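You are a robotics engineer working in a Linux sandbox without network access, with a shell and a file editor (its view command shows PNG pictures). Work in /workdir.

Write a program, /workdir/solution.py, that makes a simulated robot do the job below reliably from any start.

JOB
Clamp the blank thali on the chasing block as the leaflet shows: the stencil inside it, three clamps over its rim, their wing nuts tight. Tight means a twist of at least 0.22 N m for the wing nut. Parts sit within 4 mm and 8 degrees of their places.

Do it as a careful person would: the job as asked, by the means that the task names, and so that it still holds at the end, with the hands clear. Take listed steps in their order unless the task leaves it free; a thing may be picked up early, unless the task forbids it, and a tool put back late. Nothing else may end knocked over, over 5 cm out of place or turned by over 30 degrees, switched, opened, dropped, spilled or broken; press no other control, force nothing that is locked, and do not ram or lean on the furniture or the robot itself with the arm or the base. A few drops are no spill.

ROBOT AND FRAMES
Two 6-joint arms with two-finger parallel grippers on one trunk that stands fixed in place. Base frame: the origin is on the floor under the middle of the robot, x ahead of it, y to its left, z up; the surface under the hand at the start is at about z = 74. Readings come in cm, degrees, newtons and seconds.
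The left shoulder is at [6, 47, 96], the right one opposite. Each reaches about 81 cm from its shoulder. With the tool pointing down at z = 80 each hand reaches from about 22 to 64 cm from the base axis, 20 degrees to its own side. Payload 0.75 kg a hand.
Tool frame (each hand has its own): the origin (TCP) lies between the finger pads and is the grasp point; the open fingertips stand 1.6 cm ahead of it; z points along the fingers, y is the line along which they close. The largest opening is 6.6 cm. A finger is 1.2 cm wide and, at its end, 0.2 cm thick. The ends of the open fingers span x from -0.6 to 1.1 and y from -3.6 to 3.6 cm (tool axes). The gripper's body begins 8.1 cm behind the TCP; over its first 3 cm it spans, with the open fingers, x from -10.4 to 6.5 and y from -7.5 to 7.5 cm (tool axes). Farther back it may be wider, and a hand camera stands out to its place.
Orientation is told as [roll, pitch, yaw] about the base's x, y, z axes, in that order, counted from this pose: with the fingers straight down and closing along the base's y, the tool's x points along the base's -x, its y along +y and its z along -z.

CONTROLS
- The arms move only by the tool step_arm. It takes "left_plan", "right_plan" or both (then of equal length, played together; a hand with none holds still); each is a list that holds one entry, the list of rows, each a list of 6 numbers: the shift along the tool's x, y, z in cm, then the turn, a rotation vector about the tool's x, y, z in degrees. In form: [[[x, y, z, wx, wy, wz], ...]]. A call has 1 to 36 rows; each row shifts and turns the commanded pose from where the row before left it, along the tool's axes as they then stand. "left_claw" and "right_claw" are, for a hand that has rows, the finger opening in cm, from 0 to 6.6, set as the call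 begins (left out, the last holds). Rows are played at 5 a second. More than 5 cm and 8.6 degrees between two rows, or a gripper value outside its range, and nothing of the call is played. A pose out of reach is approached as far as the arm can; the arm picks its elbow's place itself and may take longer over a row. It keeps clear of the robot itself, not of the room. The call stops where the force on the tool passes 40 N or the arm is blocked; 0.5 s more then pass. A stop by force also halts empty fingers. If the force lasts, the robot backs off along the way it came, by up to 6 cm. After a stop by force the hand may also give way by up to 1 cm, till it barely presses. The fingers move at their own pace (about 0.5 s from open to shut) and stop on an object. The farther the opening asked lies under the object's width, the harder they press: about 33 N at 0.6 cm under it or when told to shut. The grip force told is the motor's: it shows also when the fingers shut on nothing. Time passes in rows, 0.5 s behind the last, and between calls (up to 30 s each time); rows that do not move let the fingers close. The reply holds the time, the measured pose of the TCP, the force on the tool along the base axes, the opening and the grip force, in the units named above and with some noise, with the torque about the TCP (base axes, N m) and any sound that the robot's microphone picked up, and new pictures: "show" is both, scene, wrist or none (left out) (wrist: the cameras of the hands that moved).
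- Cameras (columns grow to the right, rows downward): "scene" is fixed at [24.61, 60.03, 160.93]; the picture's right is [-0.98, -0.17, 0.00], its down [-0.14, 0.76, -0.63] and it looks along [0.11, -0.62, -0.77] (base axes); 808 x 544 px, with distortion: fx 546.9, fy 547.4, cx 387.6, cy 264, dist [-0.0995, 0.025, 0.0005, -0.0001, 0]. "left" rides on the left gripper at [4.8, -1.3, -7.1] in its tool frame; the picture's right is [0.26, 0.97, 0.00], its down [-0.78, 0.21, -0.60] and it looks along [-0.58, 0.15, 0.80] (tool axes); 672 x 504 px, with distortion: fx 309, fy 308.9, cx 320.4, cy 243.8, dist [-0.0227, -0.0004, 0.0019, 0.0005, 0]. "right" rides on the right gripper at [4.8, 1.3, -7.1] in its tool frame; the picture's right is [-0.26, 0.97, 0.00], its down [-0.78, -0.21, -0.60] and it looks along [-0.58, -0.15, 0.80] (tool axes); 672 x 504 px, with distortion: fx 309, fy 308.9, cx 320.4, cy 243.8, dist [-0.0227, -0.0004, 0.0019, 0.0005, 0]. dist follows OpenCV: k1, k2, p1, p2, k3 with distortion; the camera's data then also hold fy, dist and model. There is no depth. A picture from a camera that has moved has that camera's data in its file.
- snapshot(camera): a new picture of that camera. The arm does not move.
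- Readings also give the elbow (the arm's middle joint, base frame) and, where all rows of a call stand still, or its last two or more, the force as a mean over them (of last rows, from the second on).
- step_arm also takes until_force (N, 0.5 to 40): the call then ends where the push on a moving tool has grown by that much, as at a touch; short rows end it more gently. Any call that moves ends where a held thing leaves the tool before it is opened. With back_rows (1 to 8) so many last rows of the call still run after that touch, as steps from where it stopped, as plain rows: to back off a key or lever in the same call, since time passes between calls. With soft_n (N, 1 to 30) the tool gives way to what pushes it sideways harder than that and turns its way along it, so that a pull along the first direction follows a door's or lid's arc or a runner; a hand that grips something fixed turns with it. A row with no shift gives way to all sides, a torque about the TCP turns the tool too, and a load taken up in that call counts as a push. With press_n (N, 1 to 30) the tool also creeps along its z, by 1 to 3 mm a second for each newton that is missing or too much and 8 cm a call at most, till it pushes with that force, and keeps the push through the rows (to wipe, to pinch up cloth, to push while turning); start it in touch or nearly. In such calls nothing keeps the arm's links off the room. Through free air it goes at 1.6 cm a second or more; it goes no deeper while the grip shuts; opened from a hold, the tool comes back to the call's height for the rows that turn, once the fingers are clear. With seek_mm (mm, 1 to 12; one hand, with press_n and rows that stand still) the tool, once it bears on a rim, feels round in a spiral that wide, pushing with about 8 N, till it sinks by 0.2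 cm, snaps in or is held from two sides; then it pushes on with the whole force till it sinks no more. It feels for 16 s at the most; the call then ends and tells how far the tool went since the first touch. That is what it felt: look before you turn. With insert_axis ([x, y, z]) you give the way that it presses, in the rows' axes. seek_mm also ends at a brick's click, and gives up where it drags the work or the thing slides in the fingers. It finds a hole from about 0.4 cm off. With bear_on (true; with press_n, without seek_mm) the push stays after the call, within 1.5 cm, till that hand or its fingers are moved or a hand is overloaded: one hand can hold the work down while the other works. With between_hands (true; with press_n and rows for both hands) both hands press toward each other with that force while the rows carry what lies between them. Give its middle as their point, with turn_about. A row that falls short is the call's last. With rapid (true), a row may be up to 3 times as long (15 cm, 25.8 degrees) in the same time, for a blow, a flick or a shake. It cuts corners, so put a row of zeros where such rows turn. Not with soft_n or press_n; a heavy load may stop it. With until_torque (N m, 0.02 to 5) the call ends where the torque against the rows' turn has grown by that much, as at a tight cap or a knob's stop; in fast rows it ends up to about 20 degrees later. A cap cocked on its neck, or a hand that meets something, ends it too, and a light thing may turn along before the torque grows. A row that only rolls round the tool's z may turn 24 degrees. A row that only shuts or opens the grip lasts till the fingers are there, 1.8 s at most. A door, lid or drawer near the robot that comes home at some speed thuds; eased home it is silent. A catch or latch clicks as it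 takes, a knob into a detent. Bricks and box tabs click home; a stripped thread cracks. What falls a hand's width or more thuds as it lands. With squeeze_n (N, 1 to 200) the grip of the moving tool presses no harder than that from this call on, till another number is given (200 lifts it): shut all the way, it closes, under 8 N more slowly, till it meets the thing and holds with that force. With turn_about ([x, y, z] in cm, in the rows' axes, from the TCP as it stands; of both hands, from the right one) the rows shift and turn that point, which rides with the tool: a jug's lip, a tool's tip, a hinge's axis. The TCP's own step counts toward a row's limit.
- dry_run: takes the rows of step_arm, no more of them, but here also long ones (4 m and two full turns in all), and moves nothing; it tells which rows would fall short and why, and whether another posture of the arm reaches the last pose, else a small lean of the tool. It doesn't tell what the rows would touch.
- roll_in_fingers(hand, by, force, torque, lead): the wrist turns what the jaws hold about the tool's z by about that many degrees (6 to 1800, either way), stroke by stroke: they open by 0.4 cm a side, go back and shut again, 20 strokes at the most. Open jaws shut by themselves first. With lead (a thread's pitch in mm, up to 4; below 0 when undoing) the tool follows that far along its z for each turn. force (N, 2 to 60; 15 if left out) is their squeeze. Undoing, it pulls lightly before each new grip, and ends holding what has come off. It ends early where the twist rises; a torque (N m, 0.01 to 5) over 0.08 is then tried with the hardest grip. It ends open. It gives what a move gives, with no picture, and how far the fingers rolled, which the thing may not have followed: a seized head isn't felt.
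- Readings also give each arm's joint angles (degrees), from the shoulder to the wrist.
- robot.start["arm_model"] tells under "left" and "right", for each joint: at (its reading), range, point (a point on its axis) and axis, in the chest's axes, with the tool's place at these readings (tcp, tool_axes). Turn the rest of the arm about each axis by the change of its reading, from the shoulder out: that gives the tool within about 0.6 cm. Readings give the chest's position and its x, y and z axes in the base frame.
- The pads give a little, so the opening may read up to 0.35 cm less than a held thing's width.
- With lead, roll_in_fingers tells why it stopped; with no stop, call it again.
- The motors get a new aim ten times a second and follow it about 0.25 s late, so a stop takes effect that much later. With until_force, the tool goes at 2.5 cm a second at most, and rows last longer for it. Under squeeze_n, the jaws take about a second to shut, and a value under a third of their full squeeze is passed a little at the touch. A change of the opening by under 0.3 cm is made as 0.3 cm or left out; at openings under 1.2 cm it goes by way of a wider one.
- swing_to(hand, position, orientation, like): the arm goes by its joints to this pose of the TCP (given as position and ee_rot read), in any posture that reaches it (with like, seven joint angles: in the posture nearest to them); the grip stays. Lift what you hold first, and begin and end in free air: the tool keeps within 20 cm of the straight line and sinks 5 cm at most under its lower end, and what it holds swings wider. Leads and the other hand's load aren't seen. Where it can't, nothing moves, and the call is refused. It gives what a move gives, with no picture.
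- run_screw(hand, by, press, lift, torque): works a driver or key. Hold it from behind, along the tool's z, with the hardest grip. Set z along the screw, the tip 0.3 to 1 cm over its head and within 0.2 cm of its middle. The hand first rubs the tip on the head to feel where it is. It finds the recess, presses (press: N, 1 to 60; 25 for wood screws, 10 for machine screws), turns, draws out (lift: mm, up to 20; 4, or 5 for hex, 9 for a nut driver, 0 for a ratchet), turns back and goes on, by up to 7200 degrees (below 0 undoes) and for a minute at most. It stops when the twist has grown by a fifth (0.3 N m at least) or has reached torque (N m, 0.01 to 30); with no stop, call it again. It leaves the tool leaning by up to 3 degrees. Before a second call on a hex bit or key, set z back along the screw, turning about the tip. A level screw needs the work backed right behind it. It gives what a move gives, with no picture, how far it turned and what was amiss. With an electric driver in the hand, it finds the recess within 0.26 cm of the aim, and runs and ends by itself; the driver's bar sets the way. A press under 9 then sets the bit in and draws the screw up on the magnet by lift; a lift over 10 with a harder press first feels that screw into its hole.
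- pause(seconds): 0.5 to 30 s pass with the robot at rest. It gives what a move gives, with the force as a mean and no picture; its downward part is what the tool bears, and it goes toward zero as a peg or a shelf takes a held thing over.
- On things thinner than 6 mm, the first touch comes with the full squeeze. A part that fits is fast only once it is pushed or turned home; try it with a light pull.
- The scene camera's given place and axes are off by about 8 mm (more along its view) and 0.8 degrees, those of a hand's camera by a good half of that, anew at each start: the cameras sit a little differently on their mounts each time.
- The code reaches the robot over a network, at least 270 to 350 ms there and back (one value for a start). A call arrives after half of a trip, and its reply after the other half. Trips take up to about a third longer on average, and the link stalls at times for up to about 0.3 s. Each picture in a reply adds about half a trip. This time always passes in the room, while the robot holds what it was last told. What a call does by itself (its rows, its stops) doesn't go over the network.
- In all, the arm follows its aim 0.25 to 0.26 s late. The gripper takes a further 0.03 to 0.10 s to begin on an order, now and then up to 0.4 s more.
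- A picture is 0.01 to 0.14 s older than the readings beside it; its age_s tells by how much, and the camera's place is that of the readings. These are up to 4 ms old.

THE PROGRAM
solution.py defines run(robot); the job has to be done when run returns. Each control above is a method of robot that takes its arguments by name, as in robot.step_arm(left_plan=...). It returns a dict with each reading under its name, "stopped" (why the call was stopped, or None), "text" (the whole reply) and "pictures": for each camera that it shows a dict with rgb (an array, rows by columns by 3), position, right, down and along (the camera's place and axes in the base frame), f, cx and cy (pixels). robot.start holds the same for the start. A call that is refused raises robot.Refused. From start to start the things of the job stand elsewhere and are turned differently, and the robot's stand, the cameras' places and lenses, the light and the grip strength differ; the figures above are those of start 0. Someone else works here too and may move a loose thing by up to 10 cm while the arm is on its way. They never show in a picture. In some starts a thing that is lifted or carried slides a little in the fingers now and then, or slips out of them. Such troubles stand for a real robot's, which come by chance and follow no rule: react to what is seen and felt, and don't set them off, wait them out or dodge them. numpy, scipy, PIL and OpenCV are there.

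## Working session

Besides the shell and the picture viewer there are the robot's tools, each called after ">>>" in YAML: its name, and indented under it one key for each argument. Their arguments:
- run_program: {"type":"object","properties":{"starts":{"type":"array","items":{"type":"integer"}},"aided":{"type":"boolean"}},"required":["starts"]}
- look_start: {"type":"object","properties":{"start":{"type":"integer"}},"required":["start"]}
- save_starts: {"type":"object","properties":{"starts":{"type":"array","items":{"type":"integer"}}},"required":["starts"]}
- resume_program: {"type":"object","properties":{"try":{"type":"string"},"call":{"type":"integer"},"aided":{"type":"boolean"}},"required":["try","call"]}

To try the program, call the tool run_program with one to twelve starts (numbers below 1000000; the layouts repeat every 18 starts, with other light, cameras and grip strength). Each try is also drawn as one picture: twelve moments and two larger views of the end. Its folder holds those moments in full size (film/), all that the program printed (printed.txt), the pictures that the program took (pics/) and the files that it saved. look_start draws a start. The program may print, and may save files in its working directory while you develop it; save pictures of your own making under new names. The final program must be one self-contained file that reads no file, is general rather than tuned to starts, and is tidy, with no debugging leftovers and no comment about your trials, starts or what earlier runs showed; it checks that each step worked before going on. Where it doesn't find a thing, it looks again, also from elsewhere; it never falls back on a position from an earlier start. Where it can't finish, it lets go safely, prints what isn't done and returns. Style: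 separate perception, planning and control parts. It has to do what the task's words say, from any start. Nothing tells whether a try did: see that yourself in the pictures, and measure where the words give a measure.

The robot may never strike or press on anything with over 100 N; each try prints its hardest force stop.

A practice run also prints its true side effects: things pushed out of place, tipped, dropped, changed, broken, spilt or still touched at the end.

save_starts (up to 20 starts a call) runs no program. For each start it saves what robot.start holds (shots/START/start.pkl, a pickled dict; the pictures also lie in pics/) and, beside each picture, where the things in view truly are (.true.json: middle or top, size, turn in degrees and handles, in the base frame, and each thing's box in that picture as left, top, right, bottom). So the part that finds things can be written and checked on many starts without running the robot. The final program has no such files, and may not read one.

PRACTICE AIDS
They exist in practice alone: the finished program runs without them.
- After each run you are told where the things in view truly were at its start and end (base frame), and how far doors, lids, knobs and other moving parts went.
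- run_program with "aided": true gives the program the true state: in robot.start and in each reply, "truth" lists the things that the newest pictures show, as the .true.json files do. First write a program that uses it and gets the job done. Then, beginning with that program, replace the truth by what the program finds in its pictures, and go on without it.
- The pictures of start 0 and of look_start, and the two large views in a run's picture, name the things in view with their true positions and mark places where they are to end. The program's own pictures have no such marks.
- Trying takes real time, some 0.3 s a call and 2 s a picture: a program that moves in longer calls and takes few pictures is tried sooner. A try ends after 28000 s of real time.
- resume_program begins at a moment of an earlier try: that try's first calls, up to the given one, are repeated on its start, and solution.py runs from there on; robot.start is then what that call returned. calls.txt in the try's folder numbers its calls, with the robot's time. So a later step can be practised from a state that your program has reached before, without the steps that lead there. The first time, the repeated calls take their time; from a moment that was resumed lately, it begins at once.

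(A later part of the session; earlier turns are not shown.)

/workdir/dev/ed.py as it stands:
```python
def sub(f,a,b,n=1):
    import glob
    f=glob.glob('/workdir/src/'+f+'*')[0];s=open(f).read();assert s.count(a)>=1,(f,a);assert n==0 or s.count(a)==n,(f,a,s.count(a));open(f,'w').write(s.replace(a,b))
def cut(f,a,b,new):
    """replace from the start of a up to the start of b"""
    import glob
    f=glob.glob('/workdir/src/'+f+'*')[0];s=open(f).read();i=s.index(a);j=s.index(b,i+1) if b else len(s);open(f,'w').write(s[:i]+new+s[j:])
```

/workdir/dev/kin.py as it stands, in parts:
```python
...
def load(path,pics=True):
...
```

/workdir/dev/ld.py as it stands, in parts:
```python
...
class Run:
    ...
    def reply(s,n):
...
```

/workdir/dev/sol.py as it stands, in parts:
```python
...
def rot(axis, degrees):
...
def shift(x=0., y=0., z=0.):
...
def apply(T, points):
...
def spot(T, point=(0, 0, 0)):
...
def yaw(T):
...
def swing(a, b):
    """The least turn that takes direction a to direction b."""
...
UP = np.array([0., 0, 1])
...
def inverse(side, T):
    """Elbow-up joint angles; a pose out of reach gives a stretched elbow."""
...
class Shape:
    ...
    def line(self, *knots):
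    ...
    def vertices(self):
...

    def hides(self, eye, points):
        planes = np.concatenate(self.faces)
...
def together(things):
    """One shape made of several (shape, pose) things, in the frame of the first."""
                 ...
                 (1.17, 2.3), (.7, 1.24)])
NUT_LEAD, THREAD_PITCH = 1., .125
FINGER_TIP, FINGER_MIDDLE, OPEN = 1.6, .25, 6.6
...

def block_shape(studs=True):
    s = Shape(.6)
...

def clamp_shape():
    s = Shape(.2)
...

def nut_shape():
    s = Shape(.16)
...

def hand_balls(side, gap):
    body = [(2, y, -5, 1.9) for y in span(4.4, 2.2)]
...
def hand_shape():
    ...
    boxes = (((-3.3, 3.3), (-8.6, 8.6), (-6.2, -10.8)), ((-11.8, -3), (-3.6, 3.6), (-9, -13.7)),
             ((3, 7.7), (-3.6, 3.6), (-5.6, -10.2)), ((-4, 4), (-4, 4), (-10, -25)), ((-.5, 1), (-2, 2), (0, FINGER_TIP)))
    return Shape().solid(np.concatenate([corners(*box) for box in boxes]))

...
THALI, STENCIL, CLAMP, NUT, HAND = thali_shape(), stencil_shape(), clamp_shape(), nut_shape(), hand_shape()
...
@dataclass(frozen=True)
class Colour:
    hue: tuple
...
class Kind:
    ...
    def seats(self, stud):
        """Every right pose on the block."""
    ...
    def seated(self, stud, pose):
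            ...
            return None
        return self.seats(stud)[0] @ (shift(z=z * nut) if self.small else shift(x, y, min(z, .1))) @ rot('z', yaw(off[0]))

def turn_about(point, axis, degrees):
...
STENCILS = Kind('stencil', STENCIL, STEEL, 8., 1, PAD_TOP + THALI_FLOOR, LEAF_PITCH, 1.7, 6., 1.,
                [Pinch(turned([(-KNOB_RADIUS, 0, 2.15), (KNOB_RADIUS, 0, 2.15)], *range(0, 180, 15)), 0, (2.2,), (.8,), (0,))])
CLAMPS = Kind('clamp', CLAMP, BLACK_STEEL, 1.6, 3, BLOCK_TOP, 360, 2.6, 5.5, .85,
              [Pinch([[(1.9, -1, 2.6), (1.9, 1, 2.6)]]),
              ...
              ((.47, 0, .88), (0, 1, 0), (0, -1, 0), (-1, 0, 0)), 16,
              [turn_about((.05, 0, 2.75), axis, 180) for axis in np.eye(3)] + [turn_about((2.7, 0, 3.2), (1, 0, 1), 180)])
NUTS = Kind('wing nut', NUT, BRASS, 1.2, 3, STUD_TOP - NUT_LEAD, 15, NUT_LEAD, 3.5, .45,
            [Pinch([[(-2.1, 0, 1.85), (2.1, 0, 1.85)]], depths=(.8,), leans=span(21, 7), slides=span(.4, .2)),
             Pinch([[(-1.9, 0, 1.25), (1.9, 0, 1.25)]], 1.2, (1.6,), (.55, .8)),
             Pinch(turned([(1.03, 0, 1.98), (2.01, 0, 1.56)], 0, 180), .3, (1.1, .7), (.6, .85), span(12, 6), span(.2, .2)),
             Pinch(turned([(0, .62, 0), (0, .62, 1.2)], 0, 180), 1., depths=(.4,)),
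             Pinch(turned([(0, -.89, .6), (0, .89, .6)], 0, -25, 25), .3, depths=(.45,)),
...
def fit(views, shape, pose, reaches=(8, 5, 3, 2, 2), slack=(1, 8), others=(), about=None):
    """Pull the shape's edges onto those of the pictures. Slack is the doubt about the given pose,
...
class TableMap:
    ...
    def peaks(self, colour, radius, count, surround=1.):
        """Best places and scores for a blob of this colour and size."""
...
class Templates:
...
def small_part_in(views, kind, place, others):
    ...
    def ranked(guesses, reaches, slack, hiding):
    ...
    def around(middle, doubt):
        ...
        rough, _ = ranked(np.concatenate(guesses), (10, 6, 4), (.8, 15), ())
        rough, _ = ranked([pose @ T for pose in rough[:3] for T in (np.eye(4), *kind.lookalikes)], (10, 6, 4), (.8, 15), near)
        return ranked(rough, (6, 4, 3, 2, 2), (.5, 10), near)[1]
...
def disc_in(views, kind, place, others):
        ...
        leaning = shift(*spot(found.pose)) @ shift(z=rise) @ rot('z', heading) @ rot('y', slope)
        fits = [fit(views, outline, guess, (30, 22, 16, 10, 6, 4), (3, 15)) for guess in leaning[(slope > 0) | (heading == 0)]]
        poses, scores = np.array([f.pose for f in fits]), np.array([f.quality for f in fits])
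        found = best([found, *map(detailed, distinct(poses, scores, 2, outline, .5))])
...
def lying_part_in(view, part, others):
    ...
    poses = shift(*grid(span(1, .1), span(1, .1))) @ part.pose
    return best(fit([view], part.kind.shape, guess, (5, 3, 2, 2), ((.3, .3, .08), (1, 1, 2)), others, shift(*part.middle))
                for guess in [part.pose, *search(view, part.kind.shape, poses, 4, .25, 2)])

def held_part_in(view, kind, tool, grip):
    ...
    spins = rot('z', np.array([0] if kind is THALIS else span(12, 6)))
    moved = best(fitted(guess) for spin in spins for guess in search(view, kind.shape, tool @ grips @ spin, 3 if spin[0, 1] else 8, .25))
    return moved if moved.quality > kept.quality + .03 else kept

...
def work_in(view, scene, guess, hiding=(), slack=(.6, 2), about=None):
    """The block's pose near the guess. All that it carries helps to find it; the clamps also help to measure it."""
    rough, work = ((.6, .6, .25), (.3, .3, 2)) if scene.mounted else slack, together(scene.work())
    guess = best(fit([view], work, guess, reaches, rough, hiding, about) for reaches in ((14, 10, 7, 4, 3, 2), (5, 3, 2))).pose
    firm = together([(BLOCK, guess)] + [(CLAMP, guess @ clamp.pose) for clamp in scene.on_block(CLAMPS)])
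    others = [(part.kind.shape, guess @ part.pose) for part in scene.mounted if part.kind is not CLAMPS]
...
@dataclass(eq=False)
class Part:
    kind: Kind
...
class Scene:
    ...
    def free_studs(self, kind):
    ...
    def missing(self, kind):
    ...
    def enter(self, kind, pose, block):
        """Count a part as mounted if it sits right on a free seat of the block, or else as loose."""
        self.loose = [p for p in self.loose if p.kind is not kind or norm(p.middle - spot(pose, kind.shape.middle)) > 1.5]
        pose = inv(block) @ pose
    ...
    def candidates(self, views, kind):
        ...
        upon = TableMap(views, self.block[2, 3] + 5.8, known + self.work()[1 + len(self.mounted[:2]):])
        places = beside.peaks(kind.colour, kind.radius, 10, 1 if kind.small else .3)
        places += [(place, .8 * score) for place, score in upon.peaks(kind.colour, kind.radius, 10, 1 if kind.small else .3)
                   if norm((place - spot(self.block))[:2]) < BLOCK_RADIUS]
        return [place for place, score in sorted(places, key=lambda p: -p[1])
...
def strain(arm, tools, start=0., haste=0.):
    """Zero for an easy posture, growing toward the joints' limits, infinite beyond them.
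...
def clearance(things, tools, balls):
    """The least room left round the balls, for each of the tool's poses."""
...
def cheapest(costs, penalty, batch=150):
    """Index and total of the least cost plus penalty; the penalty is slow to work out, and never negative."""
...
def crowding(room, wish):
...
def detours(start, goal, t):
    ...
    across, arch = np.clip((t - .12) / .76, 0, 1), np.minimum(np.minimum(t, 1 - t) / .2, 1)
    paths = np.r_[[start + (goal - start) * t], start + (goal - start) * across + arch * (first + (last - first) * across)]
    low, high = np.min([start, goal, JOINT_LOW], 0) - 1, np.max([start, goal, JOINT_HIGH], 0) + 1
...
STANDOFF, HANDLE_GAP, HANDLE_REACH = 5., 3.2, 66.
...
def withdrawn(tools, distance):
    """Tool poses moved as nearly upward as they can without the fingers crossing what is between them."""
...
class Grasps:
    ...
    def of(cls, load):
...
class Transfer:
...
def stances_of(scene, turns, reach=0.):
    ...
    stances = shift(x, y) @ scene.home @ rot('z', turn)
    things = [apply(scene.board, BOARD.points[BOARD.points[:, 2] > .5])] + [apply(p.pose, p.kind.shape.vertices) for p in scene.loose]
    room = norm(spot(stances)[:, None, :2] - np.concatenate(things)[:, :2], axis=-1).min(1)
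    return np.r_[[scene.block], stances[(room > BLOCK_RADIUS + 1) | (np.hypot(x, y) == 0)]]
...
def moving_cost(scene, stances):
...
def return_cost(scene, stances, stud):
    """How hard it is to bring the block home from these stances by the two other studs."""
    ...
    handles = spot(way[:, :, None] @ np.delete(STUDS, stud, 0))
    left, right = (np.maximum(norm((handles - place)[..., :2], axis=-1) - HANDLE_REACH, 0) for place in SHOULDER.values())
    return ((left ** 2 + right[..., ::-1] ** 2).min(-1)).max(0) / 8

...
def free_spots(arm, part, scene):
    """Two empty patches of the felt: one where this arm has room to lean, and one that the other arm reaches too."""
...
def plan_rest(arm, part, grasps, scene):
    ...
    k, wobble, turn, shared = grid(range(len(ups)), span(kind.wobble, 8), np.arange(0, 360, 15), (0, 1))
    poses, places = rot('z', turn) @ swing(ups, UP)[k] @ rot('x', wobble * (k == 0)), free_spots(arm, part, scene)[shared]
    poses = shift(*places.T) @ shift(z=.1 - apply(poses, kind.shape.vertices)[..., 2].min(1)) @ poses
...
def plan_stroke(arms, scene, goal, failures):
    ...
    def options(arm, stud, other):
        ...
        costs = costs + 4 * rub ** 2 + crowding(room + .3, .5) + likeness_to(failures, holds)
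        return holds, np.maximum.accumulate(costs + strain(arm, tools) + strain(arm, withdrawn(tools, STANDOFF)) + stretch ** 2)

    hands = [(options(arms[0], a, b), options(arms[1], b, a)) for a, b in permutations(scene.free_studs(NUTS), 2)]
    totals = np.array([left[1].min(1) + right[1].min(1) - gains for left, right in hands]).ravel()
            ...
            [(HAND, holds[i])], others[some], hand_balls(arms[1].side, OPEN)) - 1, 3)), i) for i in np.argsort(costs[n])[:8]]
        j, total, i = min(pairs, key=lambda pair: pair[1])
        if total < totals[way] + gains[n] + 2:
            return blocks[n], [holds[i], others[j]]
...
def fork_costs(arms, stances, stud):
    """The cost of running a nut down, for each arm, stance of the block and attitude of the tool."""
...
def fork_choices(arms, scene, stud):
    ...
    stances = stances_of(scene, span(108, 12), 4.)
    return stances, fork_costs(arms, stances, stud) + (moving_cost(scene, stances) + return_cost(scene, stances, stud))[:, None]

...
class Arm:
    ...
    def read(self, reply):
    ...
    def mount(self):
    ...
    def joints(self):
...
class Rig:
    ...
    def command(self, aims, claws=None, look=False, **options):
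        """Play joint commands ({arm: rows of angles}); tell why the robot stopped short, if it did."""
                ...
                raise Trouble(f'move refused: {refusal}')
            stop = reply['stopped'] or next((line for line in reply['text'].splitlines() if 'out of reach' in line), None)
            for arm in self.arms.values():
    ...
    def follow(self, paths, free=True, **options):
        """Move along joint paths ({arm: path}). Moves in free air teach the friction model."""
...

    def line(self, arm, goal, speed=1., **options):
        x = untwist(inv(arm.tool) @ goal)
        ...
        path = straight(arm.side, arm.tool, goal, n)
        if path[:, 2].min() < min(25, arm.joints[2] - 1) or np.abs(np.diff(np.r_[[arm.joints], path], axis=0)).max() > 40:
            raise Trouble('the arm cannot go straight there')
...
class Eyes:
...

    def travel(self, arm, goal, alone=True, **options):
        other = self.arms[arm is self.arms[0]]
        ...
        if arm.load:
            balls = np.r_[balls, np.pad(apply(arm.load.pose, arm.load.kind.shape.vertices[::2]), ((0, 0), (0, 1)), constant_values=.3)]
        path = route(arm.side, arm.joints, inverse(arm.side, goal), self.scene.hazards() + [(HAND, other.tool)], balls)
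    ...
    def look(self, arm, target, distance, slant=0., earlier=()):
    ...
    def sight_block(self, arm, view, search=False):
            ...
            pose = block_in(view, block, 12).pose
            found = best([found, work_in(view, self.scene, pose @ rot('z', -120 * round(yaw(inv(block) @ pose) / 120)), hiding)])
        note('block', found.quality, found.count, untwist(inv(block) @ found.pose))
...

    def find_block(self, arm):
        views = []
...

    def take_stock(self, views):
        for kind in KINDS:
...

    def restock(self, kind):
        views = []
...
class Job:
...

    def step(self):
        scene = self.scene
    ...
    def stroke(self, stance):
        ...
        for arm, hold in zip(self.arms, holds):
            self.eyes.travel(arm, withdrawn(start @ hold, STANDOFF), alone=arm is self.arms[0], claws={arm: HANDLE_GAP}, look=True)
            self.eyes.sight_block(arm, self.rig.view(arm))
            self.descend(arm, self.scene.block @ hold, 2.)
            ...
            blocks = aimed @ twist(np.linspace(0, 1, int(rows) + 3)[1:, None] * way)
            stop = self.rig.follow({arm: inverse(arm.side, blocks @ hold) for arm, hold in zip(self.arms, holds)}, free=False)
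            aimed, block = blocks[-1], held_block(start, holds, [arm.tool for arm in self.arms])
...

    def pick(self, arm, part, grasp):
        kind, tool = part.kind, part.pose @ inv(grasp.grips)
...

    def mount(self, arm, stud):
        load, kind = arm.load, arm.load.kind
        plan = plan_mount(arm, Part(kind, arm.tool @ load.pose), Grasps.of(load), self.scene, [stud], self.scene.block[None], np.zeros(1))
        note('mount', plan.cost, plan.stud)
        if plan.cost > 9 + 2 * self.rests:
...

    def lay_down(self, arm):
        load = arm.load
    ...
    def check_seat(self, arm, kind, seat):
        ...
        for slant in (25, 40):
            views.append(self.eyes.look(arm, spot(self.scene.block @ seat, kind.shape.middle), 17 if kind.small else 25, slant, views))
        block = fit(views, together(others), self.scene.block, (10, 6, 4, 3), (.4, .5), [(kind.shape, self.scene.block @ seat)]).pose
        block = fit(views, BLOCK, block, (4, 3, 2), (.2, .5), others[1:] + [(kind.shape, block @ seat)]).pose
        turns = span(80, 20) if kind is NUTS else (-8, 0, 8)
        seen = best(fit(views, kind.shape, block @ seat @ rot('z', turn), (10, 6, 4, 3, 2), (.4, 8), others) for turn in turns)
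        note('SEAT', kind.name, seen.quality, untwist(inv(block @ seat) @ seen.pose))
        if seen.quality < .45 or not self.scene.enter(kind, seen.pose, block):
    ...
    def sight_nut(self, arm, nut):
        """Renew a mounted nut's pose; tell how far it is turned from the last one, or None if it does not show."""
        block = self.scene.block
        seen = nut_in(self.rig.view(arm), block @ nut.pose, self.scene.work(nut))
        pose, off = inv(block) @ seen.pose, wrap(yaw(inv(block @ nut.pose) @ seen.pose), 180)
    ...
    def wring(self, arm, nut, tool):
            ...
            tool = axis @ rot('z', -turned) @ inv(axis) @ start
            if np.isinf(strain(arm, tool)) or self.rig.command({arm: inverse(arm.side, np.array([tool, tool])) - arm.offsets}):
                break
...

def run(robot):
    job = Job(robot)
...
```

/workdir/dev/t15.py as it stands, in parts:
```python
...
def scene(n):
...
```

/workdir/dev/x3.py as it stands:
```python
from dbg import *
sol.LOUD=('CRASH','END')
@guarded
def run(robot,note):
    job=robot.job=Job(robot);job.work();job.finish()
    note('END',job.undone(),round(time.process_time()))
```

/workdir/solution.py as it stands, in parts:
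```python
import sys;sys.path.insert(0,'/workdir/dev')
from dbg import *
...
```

```bash
cd /workdir/dev && python3 - <<'E'
from ed import *
sub('c',"NUT_LEAD, THREAD_PITCH = 1., .125","NUT_LEAD = 1.")
sub('c',"((-4, 4), (-4, 4), (-10, -25)), ((-.5, 1)","((-4, 4), (-4, 4), (-10, -25)),\n             ((-.5, 1)")
sub('c',"        return self.seats(stud)[0] @ (shift(z=z * nut) if self.small else shift(x, y, min(z, .1))) @ rot('z', yaw(off[0]))",
"        place = shift(z=z * nut) if self.small else shift(x, y, min(z, .1))\n        return self.seats(stud)[0] @ place @ rot('z', yaw(off[0]))")
sub('c',"*range(0, 180, 15)), 0, (2.2,), (.8,), (0,))])","*range(0, 180, 15)),\n                       0, (2.2,), (.8,), (0,))])")
sub('c',"for axis in np.eye(3)] + [turn_about(","for axis in np.eye(3)]\n              + [turn_about(")
sub('c',"0, 180), .3, (1.1, .7), (.6, .85),","0, 180),\n                   .3, (1.1, .7), (.6, .85),")
sub('e',"        rough, _ = ranked([pose @ T for pose in rough[:3] for T in (np.eye(4), *kind.lookalikes)], (10, 6, 4), (.8, 15), near)",
"        variants = [pose @ T for pose in rough[:3] for T in (np.eye(4), *kind.lookalikes)]\n        rough, _ = ranked(variants, (10, 6, 4), (.8, 15), near)")
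sub('e',"(3, 15)) for guess in leaning[","(3, 15))\n                for guess in leaning[")
sub('e','''    return best(fit([view], part.kind.shape, guess, (5, 3, 2, 2), ((.3, .3, .08), (1, 1, 2)), others, shift(*part.middle))
                for guess in [part.pose, *search(view, part.kind.shape, poses, 4, .25, 2)])''',
'''    shape, slack = part.kind.shape, ((.3, .3, .08), (1, 1, 2))
    return best(fit([view], shape, guess, (5, 3, 2, 2), slack, others, shift(*part.middle))
                for guess in [part.pose, *search(view, shape, poses, 4, .25, 2)])''')
sub('e',"for spin in spins for guess in search(","for spin in spins\n                 for guess in search(")
sub('e',"rough, hiding, about) for reaches in","rough, hiding, about)\n                 for reaches in")
sub('e',"        self.loose = [p for p in self.loose if p.kind is not kind or norm(p.middle - spot(pose, kind.shape.middle)) > 1.5]",
"        middle = spot(pose, kind.shape.middle)\n        self.loose = [p for p in self.loose if p.kind is not kind or norm(p.middle - middle) > 1.5]")
sub('e','''        places = beside.peaks(kind.colour, kind.radius, 10, 1 if kind.small else .3)
        places += [(place, .8 * score) for place, score in upon.peaks(kind.colour, kind.radius, 10, 1 if kind.small else .3)
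''','''        blob = kind.colour, kind.radius, 10, 1 if kind.small else .3
        places = beside.peaks(*blob)
        places += [(place, .8 * score) for place, score in upon.peaks(*blob)
''')
sub('f',"    paths = np.r_[[start + (goal - start) * t], start + (goal - start) * across + arch * (first + (last - first) * across)]",
"    arched = start + (goal - start) * across + arch * (first + (last - first) * across)\n    paths = np.r_[[start + (goal - start) * t], arched]")
sub('g',"BOARD.points[:, 2] > .5])] + [apply(","BOARD.points[:, 2] > .5])]\n    things += [apply(")
sub('g',"HANDLE_REACH, 0) for place in","HANDLE_REACH, 0)\n                   for place in")
sub('g',"    poses, places = rot('z', turn) @ swing(ups, UP)[k] @ rot('x', wobble * (k == 0)), free_spots(arm, part, scene)[shared]",
"    places = free_spots(arm, part, scene)[shared]\n    poses = rot('z', turn) @ swing(ups, UP)[k] @ rot('x', wobble * (k == 0))")
sub('g',"        return holds, np.maximum.accumulate(costs + strain(arm, tools) + strain(arm, withdrawn(tools, STANDOFF)) + stretch ** 2)",
"        costs = costs + strain(arm, tools) + strain(arm, withdrawn(tools, STANDOFF)) + stretch ** 2\n        return holds, np.maximum.accumulate(costs)")
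cut('g',"    hands = [(options(","        j, total, i = min(pairs",'''    def partner(hold, others, costs):
        balls = hand_balls(arms[1].side, OPEN)
        return cheapest(costs, lambda some: crowding(clearance([(HAND, hold)], others[some], balls) - 1, 3))

    hands = [(options(arms[0], a, b), options(arms[1], b, a)) for a, b in permutations(scene.free_studs(NUTS), 2)]
    totals = np.array([left[1].min(1) + right[1].min(1) - gains for left, right in hands]).ravel()
    for choice in np.argsort(totals)[:np.isfinite(totals).sum()]:
        ((holds, costs), (others, other_costs)), n = hands[choice // len(shares)], choice % len(shares)
        pairs = [(*partner(holds[i], others, other_costs[n] + costs[n, i]), i) for i in np.argsort(costs[n])[:8]]
''')
sub('g',"totals[way] + gains[n]","totals[choice] + gains[n]")
sub('g',"    return stances, fork_costs(arms, stances, stud) + (moving_cost(scene, stances) + return_cost(scene, stances, stud))[:, None]",
"    moves = moving_cost(scene, stances) + return_cost(scene, stances, stud)\n    return stances, fork_costs(arms, stances, stud) + moves[:, None]")
sub('h',"            stop = reply['stopped'] or next((line for line in reply['text'].splitlines() if 'out of reach' in line), None)",
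"            shortfalls = (line for line in reply['text'].splitlines() if 'out of reach' in line)\n            stop = reply['stopped'] or next(shortfalls, None)")
sub('h',"        if path[:, 2].min() < min(25, arm.joints[2] - 1) or np.abs(np.diff(np.r_[[arm.joints], path], axis=0)).max() > 40:",
"        jump = np.abs(np.diff(np.r_[[arm.joints], path], axis=0)).max()\n        if path[:, 2].min() < min(25, arm.joints[2] - 1) or jump > 40:")
sub('i',"            balls = np.r_[balls, np.pad(apply(arm.load.pose, arm.load.kind.shape.vertices[::2]), ((0, 0), (0, 1)), constant_values=.3)]",
"            points = apply(arm.load.pose, arm.load.kind.shape.vertices[::2])\n            balls = np.r_[balls, np.c_[points, np.full(len(points), .3)]]")
sub('i',"            found = best([found, work_in(view, self.scene, pose @ rot('z', -120 * round(yaw(inv(block) @ pose) / 120)), hiding)])",
"            pose = pose @ rot('z', -120 * round(yaw(inv(block) @ pose) / 120))\n            found = best([found, work_in(view, self.scene, pose, hiding)])")
sub('i',"alone=arm is self.arms[0], claws={arm: HANDLE_GAP}","alone=arm is self.arms[0],\n                             claws={arm: HANDLE_GAP}")
sub('i',"            stop = self.rig.follow({arm: inverse(arm.side, blocks @ hold) for arm, hold in zip(self.arms, holds)}, free=False)",
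"            paths = {arm: inverse(arm.side, blocks @ hold) for arm, hold in zip(self.arms, holds)}\n            stop = self.rig.follow(paths, free=False)")
sub('i',"Grasps.of(load), self.scene, [stud], self.scene.block[None]","Grasps.of(load), self.scene,\n                          [stud], self.scene.block[None]")
sub('i',"            views.append(self.eyes.look(arm, spot(self.scene.block @ seat, kind.shape.middle), 17 if kind.small else 25, slant, views))",
"            place = spot(self.scene.block @ seat, kind.shape.middle)\n            views.append(self.eyes.look(arm, place, 17 if kind.small else 25, slant, views))")
sub('i',"        block = fit(views, together(others), self.scene.block, (10, 6, 4, 3), (.4, .5), [(kind.shape, self.scene.block @ seat)]).pose",
"        block = self.scene.block\n        block = fit(views, together(others), block, (10, 6, 4, 3), (.4, .5), [(kind.shape, block @ seat)]).pose")
sub('i',"(.4, 8), others) for turn in turns)","(.4, 8), others)\n                    for turn in turns)")
sub('i',"            if np.isinf(strain(arm, tool)) or self.rig.command({arm: inverse(arm.side, np.array([tool, tool])) - arm.offsets}):",
"            aims = inverse(arm.side, np.array([tool, tool])) - arm.offsets\n            if np.isinf(strain(arm, tool)) or self.rig.command({arm: aims}):")
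E
cd .. && python3 build.py && python3 - <<'E'
import ast
s=open('/workdir/solution.py').read();t=ast.parse(s)
print([l for l in s.splitlines() if len(l)>120])
print([f.name for f in ast.walk(t) if isinstance(f,(ast.FunctionDef,ast.ClassDef)) and not ast.get_docstring(f) and f.end_lineno-f.lineno>=5 and not f.name.startswith('__')])
E
```

```text
[]
['rot', 'block_shape', 'thali_shape', 'clamp_shape', 'nut_shape', 'finger_shape', 'hand_balls', 'Colour', 'Part', 'run', 'hides', 'ranked', 'around', 'penalty', 'options', 'hemmed', 'learn', 'read', 'line', 'travel', 'find_block', 'take_stock', 'restock', 'step', 'pick', 'mount', 'lay_down']
```

```bash
cd /workdir/dev && python3 - <<'E'
from ed import *
def doc(f,head,text):
    ind=' '*(len(head)-len(head.lstrip())+4)
    sub(f,head+'\n',head+'\n'+ind+'"""'+text+'"""\n')
doc('c','def block_shape(studs=True):','The round block with its pad, its three studs and its guide pins; x points at the first stud.')
doc('c','def clamp_shape():','An L-shaped step clamp; z runs up through its hole, x from its nose to its heel.')
doc('c','def nut_shape():','A wing nut standing on its base; x runs along the wings.')
doc('c','def hand_balls(side, gap):','The whole hand as balls: rows of x, y, z and radius.')
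doc('c','class Colour:','A range of tones: two hue ratios with their tolerance, and bounds of brightness.')
doc('c','    def hides(self, eye, points):','Whether a solid lies between the eye and each point.')
doc('e','class Part:','A part that lies loose, or sits on the block (a small one: on this stud).')
doc('h','    def line(self, arm, goal, speed=1., **options):','Move the tool straight to a pose, by up to so many cm a row.')
doc('i','    def travel(self, arm, goal, alone=True, **options):','Go to a pose by a free route; alone means that the other hand is parked first.')
doc('i','    def find_block(self, arm):','Look at the block from one side after another, till it is made out.')
doc('i','    def take_stock(self, views):','Inspect the places where these views hint at parts that are still missing.')
doc('i','    def restock(self, kind):','Survey the table again, with one hand and then the other, while a part of this kind is missing.')
doc('i','    def step(self):','Do the next thing that is due; tell whether there was one.')
doc('i','    def pick(self, arm, part, grasp):','Check from above that the part still lies there, grip it, lift it and check the grip.')
doc('i','    def mount(self, arm, stud):','Bring the load over its seat, line it up by sight, lower it, let go and check it.')
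doc('i','    def lay_down(self, arm):','Lay the load on the felt, in a pose from which it is easier to seat.')
doc('i','def run(robot):','Do the job, leave the hands clear, and say how it went.')
E
cd .. && python3 build.py && cd dev && timeout 400 python3 t21.py 0 31 34 && cd .. && wc solution.py && grep -nE "open\(|pickle|sys\.|note|start [0-9]" solution.py; tail -n 14 solution.py
```

```text
31 [38. -4.] 29 | r0.5/17 r0.7/13 ~24~8(0,0,-90) r1.1/48 | l9.2/19Rs[45,27] l1.7/42[r0] l9.7/9Rs[45,27] ~24~16(0,0,0) l2.2/35[r0] l9.9/46Rs[45,27] l1.6/48[l0] 43
34 [46. -0.] -0 | r0.9/4 ~16(0,-0,45) r0.9/22 ~24~24(0,0,-75) r0.9/22 | l4.0/54[r2] ~24~16(0,-0,0) l4.9/46[r0] l7.7/54R[46,31] l0.2/12[l0] 38
  2279  13545 109400 solution.py
        self.rig.hold([arm], 2, claws={arm: FORK_GAP})
        return tight


def run(robot):
    """Do the job, leave the hands clear, and say how it went."""
    job = Job(robot)
    job.work()
    job.finish()
    undone = job.undone()
    if undone:
        print(f'Not done: {"; ".join(undone)}. Last trouble: {job.last_trouble}.')
    else:
        print('The thali is clamped, with the stencil inside and all three wing nuts tight.')
```

>>> run_program:
  starts: [108,109,110,111,112,113,114,115,116]

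```text
start 108: the program ran to its end; ended at 1978 s after 761 calls; force stops 0; side effects: none; picture: runs/028_start108/film.png
truly, at the start (base frame, cm): chasing block middle [40.7, -2.1, 79.9], turned -92.0 degrees; blank brass thali middle [47.6, 25.2, 76.2], turned -2.0 degrees; leaf stencil middle [49.0, -35.6, 76.9], turned 60.0 degrees; step clamp middle [36.0, -20.3, 75.8], turned 1.0 degrees; step clamp middle [25.7, -26.1, 75.8], turned 95.0 degrees; step clamp middle [25.6, -36.9, 75.1], turned -55.0 degrees; wing nut middle [24.5, 15.9, 75.0], turned -69.0 degrees; wing nut middle [23.0, 26.3, 74.8], turned -70.0 degrees; wing nut middle [31.1, 18.2, 76.0], turned -132.0 degrees; chasing set board middle [40.2, -2.0, 76.2], turned -92.0 degrees; chasing block leaflet middle [72.0, 0.7, 87.3], turned -100.0 degrees
truly, at the end (base frame, cm): chasing block middle [41.2, -1.9, 79.9], turned -92.0 degrees; blank brass thali middle [41.2, -2.0, 81.0], turned -43.0 degrees; leaf stencil middle [41.3, -1.9, 82.0], turned 88.0 degrees; step clamp middle [35.6, -10.6, 81.3], turned -123.0 degrees; step clamp middle [51.6, -2.4, 81.3], turned 2.0 degrees; step clamp middle [36.4, 7.2, 81.3], turned 120.0 degrees; wing nut middle [35.7, -10.6, 84.1], turned -46.0 degrees; wing nut middle [51.5, -2.4, 84.1], turned -95.0 degrees; wing nut middle [36.4, 7.2, 84.1], turned -45.0 degrees
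The thali is clamped, with the stencil inside and all three wing nuts tight.

start 109: the program ran to its end; ended at 1830 s after 746 calls; force stops 0; side effects: none; picture: runs/028_start109/film.png
truly, at the start (base frame, cm): chasing block middle [41.6, -6.6, 79.9], turned -90.0 degrees; blank brass thali middle [45.3, 24.7, 76.2], turned 105.0 degrees; leaf stencil middle [50.6, -39.8, 76.9], turned 167.0 degrees; step clamp middle [25.3, -38.8, 75.2], turned -59.0 degrees; step clamp middle [37.1, -25.7, 75.8], turned 122.0 degrees; step clamp middle [37.3, -33.2, 75.8], turned -74.0 degrees; wing nut middle [41.2, 11.3, 76.0], turned 1.0 degrees; wing nut middle [26.0, 31.2, 74.8], turned 156.0 degrees; wing nut middle [29.6, 19.9, 76.0], turned -92.0 degrees; chasing set board middle [41.1, -6.6, 76.2], turned -90.0 degrees; chasing block leaflet middle [72.5, 2.4, 87.3], turned -103.0 degrees
truly, at the end (base frame, cm): chasing block middle [41.8, -6.7, 79.9], turned -91.0 degrees; blank brass thali middle [41.9, -6.7, 81.0], turned 53.0 degrees; leaf stencil middle [41.9, -6.7, 82.0], turned -151.0 degrees; step clamp middle [52.1, -6.9, 81.3], turned -5.0 degrees; step clamp middle [36.9, 2.4, 81.3], turned 119.0 degrees; step clamp middle [36.5, -15.5, 81.3], turned -121.0 degrees; wing nut middle [36.4, -15.5, 84.1], turned -77.0 degrees; wing nut middle [52.1, -7.0, 84.1], turned -85.0 degrees; wing nut middle [36.9, 2.3, 84.1], turned -107.0 degrees; chasing set board middle [41.1, -6.6, 76.2], turned -90.0 degrees
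The thali is clamped, with the stencil inside and all three wing nuts tight.

start 110: the program ran to its end; ended at 1806 s after 726 calls; force stops 0; side effects: none; picture: runs/028_start110/film.png
truly, at the start (base frame, cm): chasing block middle [52.1, -5.4, 79.9], turned -90.0 degrees; blank brass thali middle [56.1, 20.1, 76.2], turned -90.0 degrees; leaf stencil middle [57.4, -30.4, 76.9], turned -90.0 degrees; step clamp middle [36.7, -23.6, 75.1], turned -173.0 degrees; step clamp middle [35.8, -40.4, 75.1], turned -116.0 degrees; step clamp middle [45.9, -42.5, 75.2], turned 72.0 degrees; wing nut middle [35.5, 27.9, 75.0], turned 177.0 degrees; wing nut middle [34.7, 19.2, 74.9], turned 10.0 degrees; wing nut middle [40.3, 20.1, 75.9], turned 88.0 degrees; chasing set board middle [51.6, -5.4, 76.2], turned -90.0 degrees
truly, at the end (base frame, cm): chasing block middle [51.2, -4.1, 79.9], turned -90.0 degrees; blank brass thali middle [51.4, -4.2, 81.0], turned -101.0 degrees; leaf stencil middle [51.3, -4.0, 82.0], turned -60.0 degrees; step clamp middle [46.1, 4.8, 81.3], turned 120.0 degrees; step clamp middle [46.2, -13.0, 81.3], turned -122.0 degrees; step clamp middle [61.5, -3.9, 81.3], turned 1.0 degrees; wing nut middle [46.0, 4.8, 84.1], turned 23.0 degrees; wing nut middle [46.2, -13.0, 84.1], turned 145.0 degrees; wing nut middle [61.5, -4.0, 84.1], turned -69.0 degrees
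The thali is clamped, with the stencil inside and all three wing nuts tight.

start 111: the program ran to its end; ended at 1731 s after 716 calls; force stops 0; side effects: none; picture: runs/028_start111/film.png
truly, at the start (base frame, cm): chasing block middle [52.1, -5.4, 79.9], turned -90.0 degrees; blank brass thali middle [56.1, 20.1, 76.2], turned -90.0 degrees; leaf stencil middle [57.4, -30.4, 76.9], turned -90.0 degrees; step clamp middle [48.0, -44.8, 75.0], turned 30.0 degrees; step clamp middle [36.1, -34.0, 75.1], turned 148.0 degrees; step clamp middle [38.7, -23.5, 76.8], turned 145.0 degrees; wing nut middle [35.7, 21.2, 75.0], turned 128.0 degrees; wing nut middle [43.8, 19.6, 75.9], turned 118.0 degrees; wing nut middle [35.3, 29.4, 75.0], turned -173.0 degrees; chasing set board middle [51.6, -5.4, 76.2], turned -90.0 degrees
truly, at the end (base frame, cm): chasing block middle [51.4, -4.0, 79.9], turned -95.0 degrees; blank brass thali middle [51.5, -4.1, 81.0], turned -144.0 degrees; leaf stencil middle [51.5, -3.9, 82.0], turned -65.0 degrees; step clamp middle [61.7, -4.8, 81.3], turned -4.0 degrees; step clamp middle [47.1, 5.3, 81.3], turned 117.0 degrees; step clamp middle [45.6, -12.5, 81.3], turned -127.0 degrees; wing nut middle [45.6, -12.5, 84.1], turned -45.0 degrees; wing nut middle [61.7, -4.9, 84.1], turned -60.0 degrees; wing nut middle [47.0, 5.3, 84.1], turned -63.0 degrees
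The thali is clamped, with the stencil inside and all three wing nuts tight.

start 112: the program ran to its end; ended at 1691 s after 711 calls; force stops 0; side effects: none; picture: runs/028_start112/film.png
truly, at the start (base frame, cm): chasing block middle [52.1, -5.4, 79.9], turned -90.0 degrees; blank brass thali middle [57.1, 30.1, 76.2], turned 15.0 degrees; leaf stencil middle [58.3, -40.7, 76.9], turned 120.0 degrees; step clamp middle [35.9, -24.0, 75.2], turned 22.0 degrees; step clamp middle [36.9, -31.8, 75.8], turned -94.0 degrees; step clamp middle [42.1, -43.2, 75.2], turned 116.0 degrees; wing nut middle [43.5, 14.2, 76.0], turned -88.0 degrees; wing nut middle [35.1, 15.7, 75.0], turned 25.0 degrees; wing nut middle [34.7, -14.6, 74.8], turned -121.0 degrees; chasing set board middle [51.6, -5.4, 76.2], turned -90.0 degrees
truly, at the end (base frame, cm): chasing block middle [51.5, -3.9, 79.9], turned -92.0 degrees; blank brass thali middle [51.6, -3.8, 81.0], turned -37.0 degrees; leaf stencil middle [51.7, -3.9, 82.0], turned 179.0 degrees; step clamp middle [61.8, -4.2, 81.3], turned -5.0 degrees; step clamp middle [46.1, -12.7, 81.3], turned -122.0 degrees; step clamp middle [46.7, 5.2, 81.3], turned 120.0 degrees; wing nut middle [46.6, 5.2, 84.1], turned 32.0 degrees; wing nut middle [46.1, -12.7, 84.1], turned -29.0 degrees; wing nut middle [61.8, -4.2, 84.1], turned -134.0 degrees
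The thali is clamped, with the stencil inside and all three wing nuts tight.

start 113: the program ran to its end; ended at 1757 s after 745 calls; force stops 0; side effects: none; picture: runs/028_start113/film.png
truly, at the start (base frame, cm): chasing block middle [51.0, -3.8, 79.9], turned -92.0 degrees; blank brass thali middle [59.1, 26.0, 76.2], turned -94.0 degrees; leaf stencil middle [59.5, -36.8, 76.9], turned -95.0 degrees; step clamp middle [44.0, -20.4, 75.8], turned -82.0 degrees; step clamp middle [33.9, -28.8, 75.2], turned -65.0 degrees; step clamp middle [38.2, -40.4, 75.1], turned -164.0 degrees; wing nut middle [43.0, 14.8, 76.0], turned 113.0 degrees; wing nut middle [42.6, 24.1, 76.0], turned -19.0 degrees; wing nut middle [37.2, 14.9, 75.9], turned -94.0 degrees; chasing set board middle [50.5, -3.7, 76.2], turned -92.0 degrees
truly, at the end (base frame, cm): chasing block middle [51.2, -3.9, 79.9], turned -88.0 degrees; blank brass thali middle [51.3, -3.9, 81.0], turned -103.0 degrees; leaf stencil middle [51.4, -3.7, 82.0], turned -28.0 degrees; step clamp middle [45.8, 4.9, 81.3], turned 122.0 degrees; step clamp middle [61.5, -3.5, 81.3], turned 2.0 degrees; step clamp middle [46.4, -13.0, 81.3], turned -122.0 degrees; wing nut middle [46.3, -13.0, 84.1], turned 152.0 degrees; wing nut middle [45.8, 4.9, 84.1], turned -94.0 degrees; wing nut middle [61.5, -3.5, 84.1], turned -154.0 degrees
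The thali is clamped, with the stencil inside and all three wing nuts tight.

start 114: the program ran to its end; ended at 1731 s after 689 calls; force stops 1, the hardest at 40 N; side effects: none; picture: runs/028_start114/film.png
truly, at the start (base frame, cm): chasing block middle [47.1, -0.4, 79.9], turned -90.0 degrees; blank brass thali middle [51.5, 27.2, 76.2], turned 2.0 degrees; leaf stencil middle [52.0, -33.7, 76.9], turned 96.0 degrees; step clamp middle [30.3, 4.4, 75.0], turned 121.0 degrees; step clamp middle [32.0, -36.3, 74.8], turned -38.0 degrees; step clamp middle [31.6, -22.2, 75.1], turned -125.0 degrees; wing nut middle [35.9, 37.8, 74.7], turned 171.0 degrees; wing nut middle [29.9, 13.2, 74.9], turned -25.0 degrees; wing nut middle [29.9, -8.0, 74.9], turned 111.0 degrees; chasing set board middle [46.6, -0.4, 76.2], turned -90.0 degrees
truly, at the end (base frame, cm): chasing block middle [47.3, -0.5, 79.9], turned -89.0 degrees; blank brass thali middle [47.3, -0.5, 81.0], turned -38.0 degrees; leaf stencil middle [47.2, -0.6, 82.0], turned -180.0 degrees; step clamp middle [57.6, -0.4, 81.3], turned 1.0 degrees; step clamp middle [42.1, 8.4, 81.3], turned 121.0 degrees; step clamp middle [42.2, -9.4, 81.3], turned -119.0 degrees; wing nut middle [57.6, -0.4, 84.1], turned 47.0 degrees; wing nut middle [42.3, -9.4, 84.1], turned -43.0 degrees; wing nut middle [42.1, 8.4, 84.1], turned 91.0 degrees
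The thali is clamped, with the stencil inside and all three wing nuts tight.

start 115: the program ran to its end; ended at 1715 s after 681 calls; force stops 1, the hardest at 40 N; side effects: none; picture: runs/028_start115/film.png
truly, at the start (base frame, cm): chasing block middle [39.4, -11.6, 79.9], turned -9.0 degrees; blank brass thali middle [46.1, 15.1, 76.2], turned -90.0 degrees; leaf stencil middle [50.1, -42.2, 76.9], turned 91.0 degrees; step clamp middle [24.8, -45.6, 74.6], turned -84.0 degrees; step clamp middle [24.8, -35.3, 75.0], turned 118.0 degrees; step clamp middle [37.1, -42.6, 75.8], turned -54.0 degrees; wing nut middle [33.3, 19.5, 76.0], turned 75.0 degrees; wing nut middle [25.6, 16.3, 75.0], turned 8.0 degrees; wing nut middle [30.8, 27.1, 74.8], turned 138.0 degrees; chasing set board middle [41.6, -10.4, 76.2], turned -90.0 degrees; chasing block leaflet middle [72.3, -7.9, 87.3], turned -89.0 degrees
truly, at the end (base frame, cm): chasing block middle [39.4, -11.8, 79.9], turned -8.0 degrees; blank brass thali middle [39.4, -11.7, 81.0], turned -137.0 degrees; leaf stencil middle [39.5, -11.7, 82.0], turned 142.0 degrees; step clamp middle [29.9, -15.6, 81.3], turned -158.0 degrees; step clamp middle [40.9, -1.6, 81.3], turned 82.0 degrees; step clamp middle [47.5, -18.0, 81.3], turned -38.0 degrees; wing nut middle [40.8, -1.6, 84.1], turned 105.0 degrees; wing nut middle [47.5, -18.1, 84.1], turned 23.0 degrees; wing nut middle [29.9, -15.7, 84.1], turned -41.0 degrees; chasing set board middle [41.6, -10.4, 76.2], turned -90.0 degrees
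The thali is clamped, with the stencil inside and all three wing nuts tight.

start 116: the program ran to its end; ended at 1816 s after 710 calls; force stops 1, the hardest at 40 N; side effects: none; picture: runs/028_start116/film.png
truly, at the start (base frame, cm): chasing block middle [51.4, -6.2, 79.9], turned -91.0 degrees; blank brass thali middle [55.6, 19.3, 76.2], turned -91.0 degrees; leaf stencil middle [56.4, -38.8, 76.9], turned 170.0 degrees; step clamp middle [49.4, -24.7, 75.8], turned -52.0 degrees; step clamp middle [35.1, -34.3, 75.2], turned -4.0 degrees; step clamp middle [32.6, -19.8, 75.0], turned 84.0 degrees; wing nut middle [34.7, 18.6, 75.0], turned -119.0 degrees; wing nut middle [33.7, 5.8, 74.8], turned 14.0 degrees; wing nut middle [41.3, 20.1, 75.9], turned 29.0 degrees; chasing set board middle [50.9, -6.2, 76.2], turned -91.0 degrees
truly, at the end (base frame, cm): chasing block middle [49.6, -4.6, 79.9], turned -95.0 degrees; blank brass thali middle [49.8, -4.6, 81.0], turned -159.0 degrees; leaf stencil middle [49.7, -4.6, 82.0], turned 175.0 degrees; step clamp middle [43.8, -13.1, 81.3], turned -128.0 degrees; step clamp middle [45.2, 4.7, 81.3], turned 117.0 degrees; step clamp middle [59.9, -5.5, 81.3], turned -5.0 degrees; wing nut middle [43.8, -13.1, 84.1], turned -68.0 degrees; wing nut middle [59.9, -5.5, 84.1], turned -59.0 degrees; wing nut middle [45.2, 4.7, 84.1], turned 40.0 degrees
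The thali is clamped, with the stencil inside and all three wing nuts tight.
```

```bash
cd /workdir && cp solution.py dev/final_028.py && head -5 runs/028_start114/calls.txt | cut -c1-220; ls runs/028_start114; for s in 108 109 110 111 112 113 114 115 116; do echo "== $s"; grep -nE 'force|left the tool|blocked|thud|crack' runs/028_start$s/calls.txt | cut -c1-200 | head -5; done
```

```text
1 3.6 s step_arm
2 6.1 s step_arm
3 8.7 s step_arm
4 12.4 s step_arm
5 15.3 s step_arm
calls.txt
film
film.png
pics
printed.txt
solution.py
== 108
== 109
== 110
== 111
== 112
== 113
== 114
== 115
== 116
```

View /workdir/runs/028_start116/film.png

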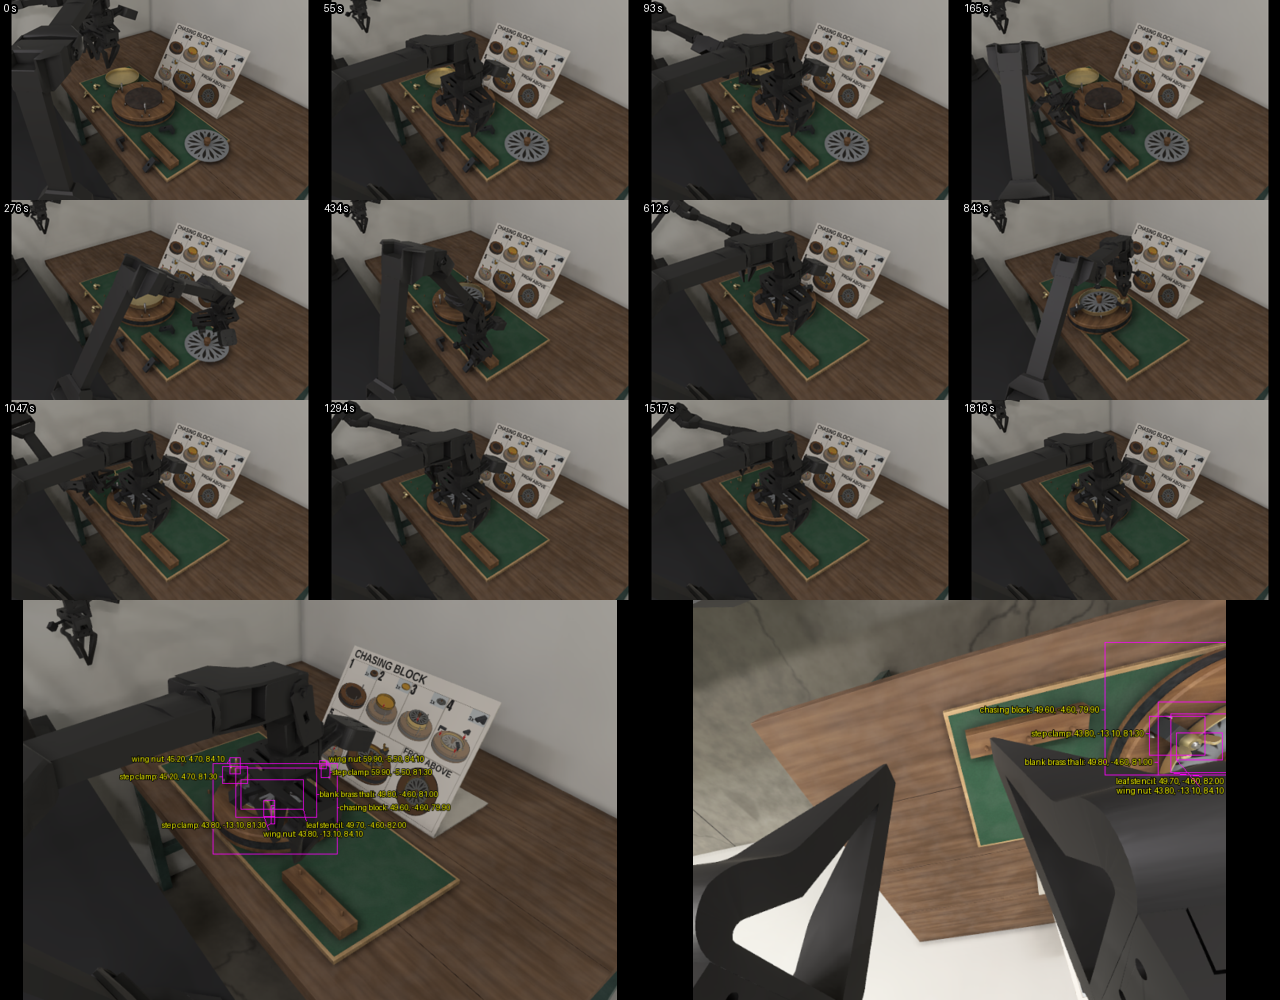

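```bash
cd /workdir && python3 build.py dev/x3.py && cat solution.py | head -3
```

```text
import sys;sys.path.insert(0,'/workdir/dev')
from dbg import *
sol.LOUD=('CRASH','END')
```

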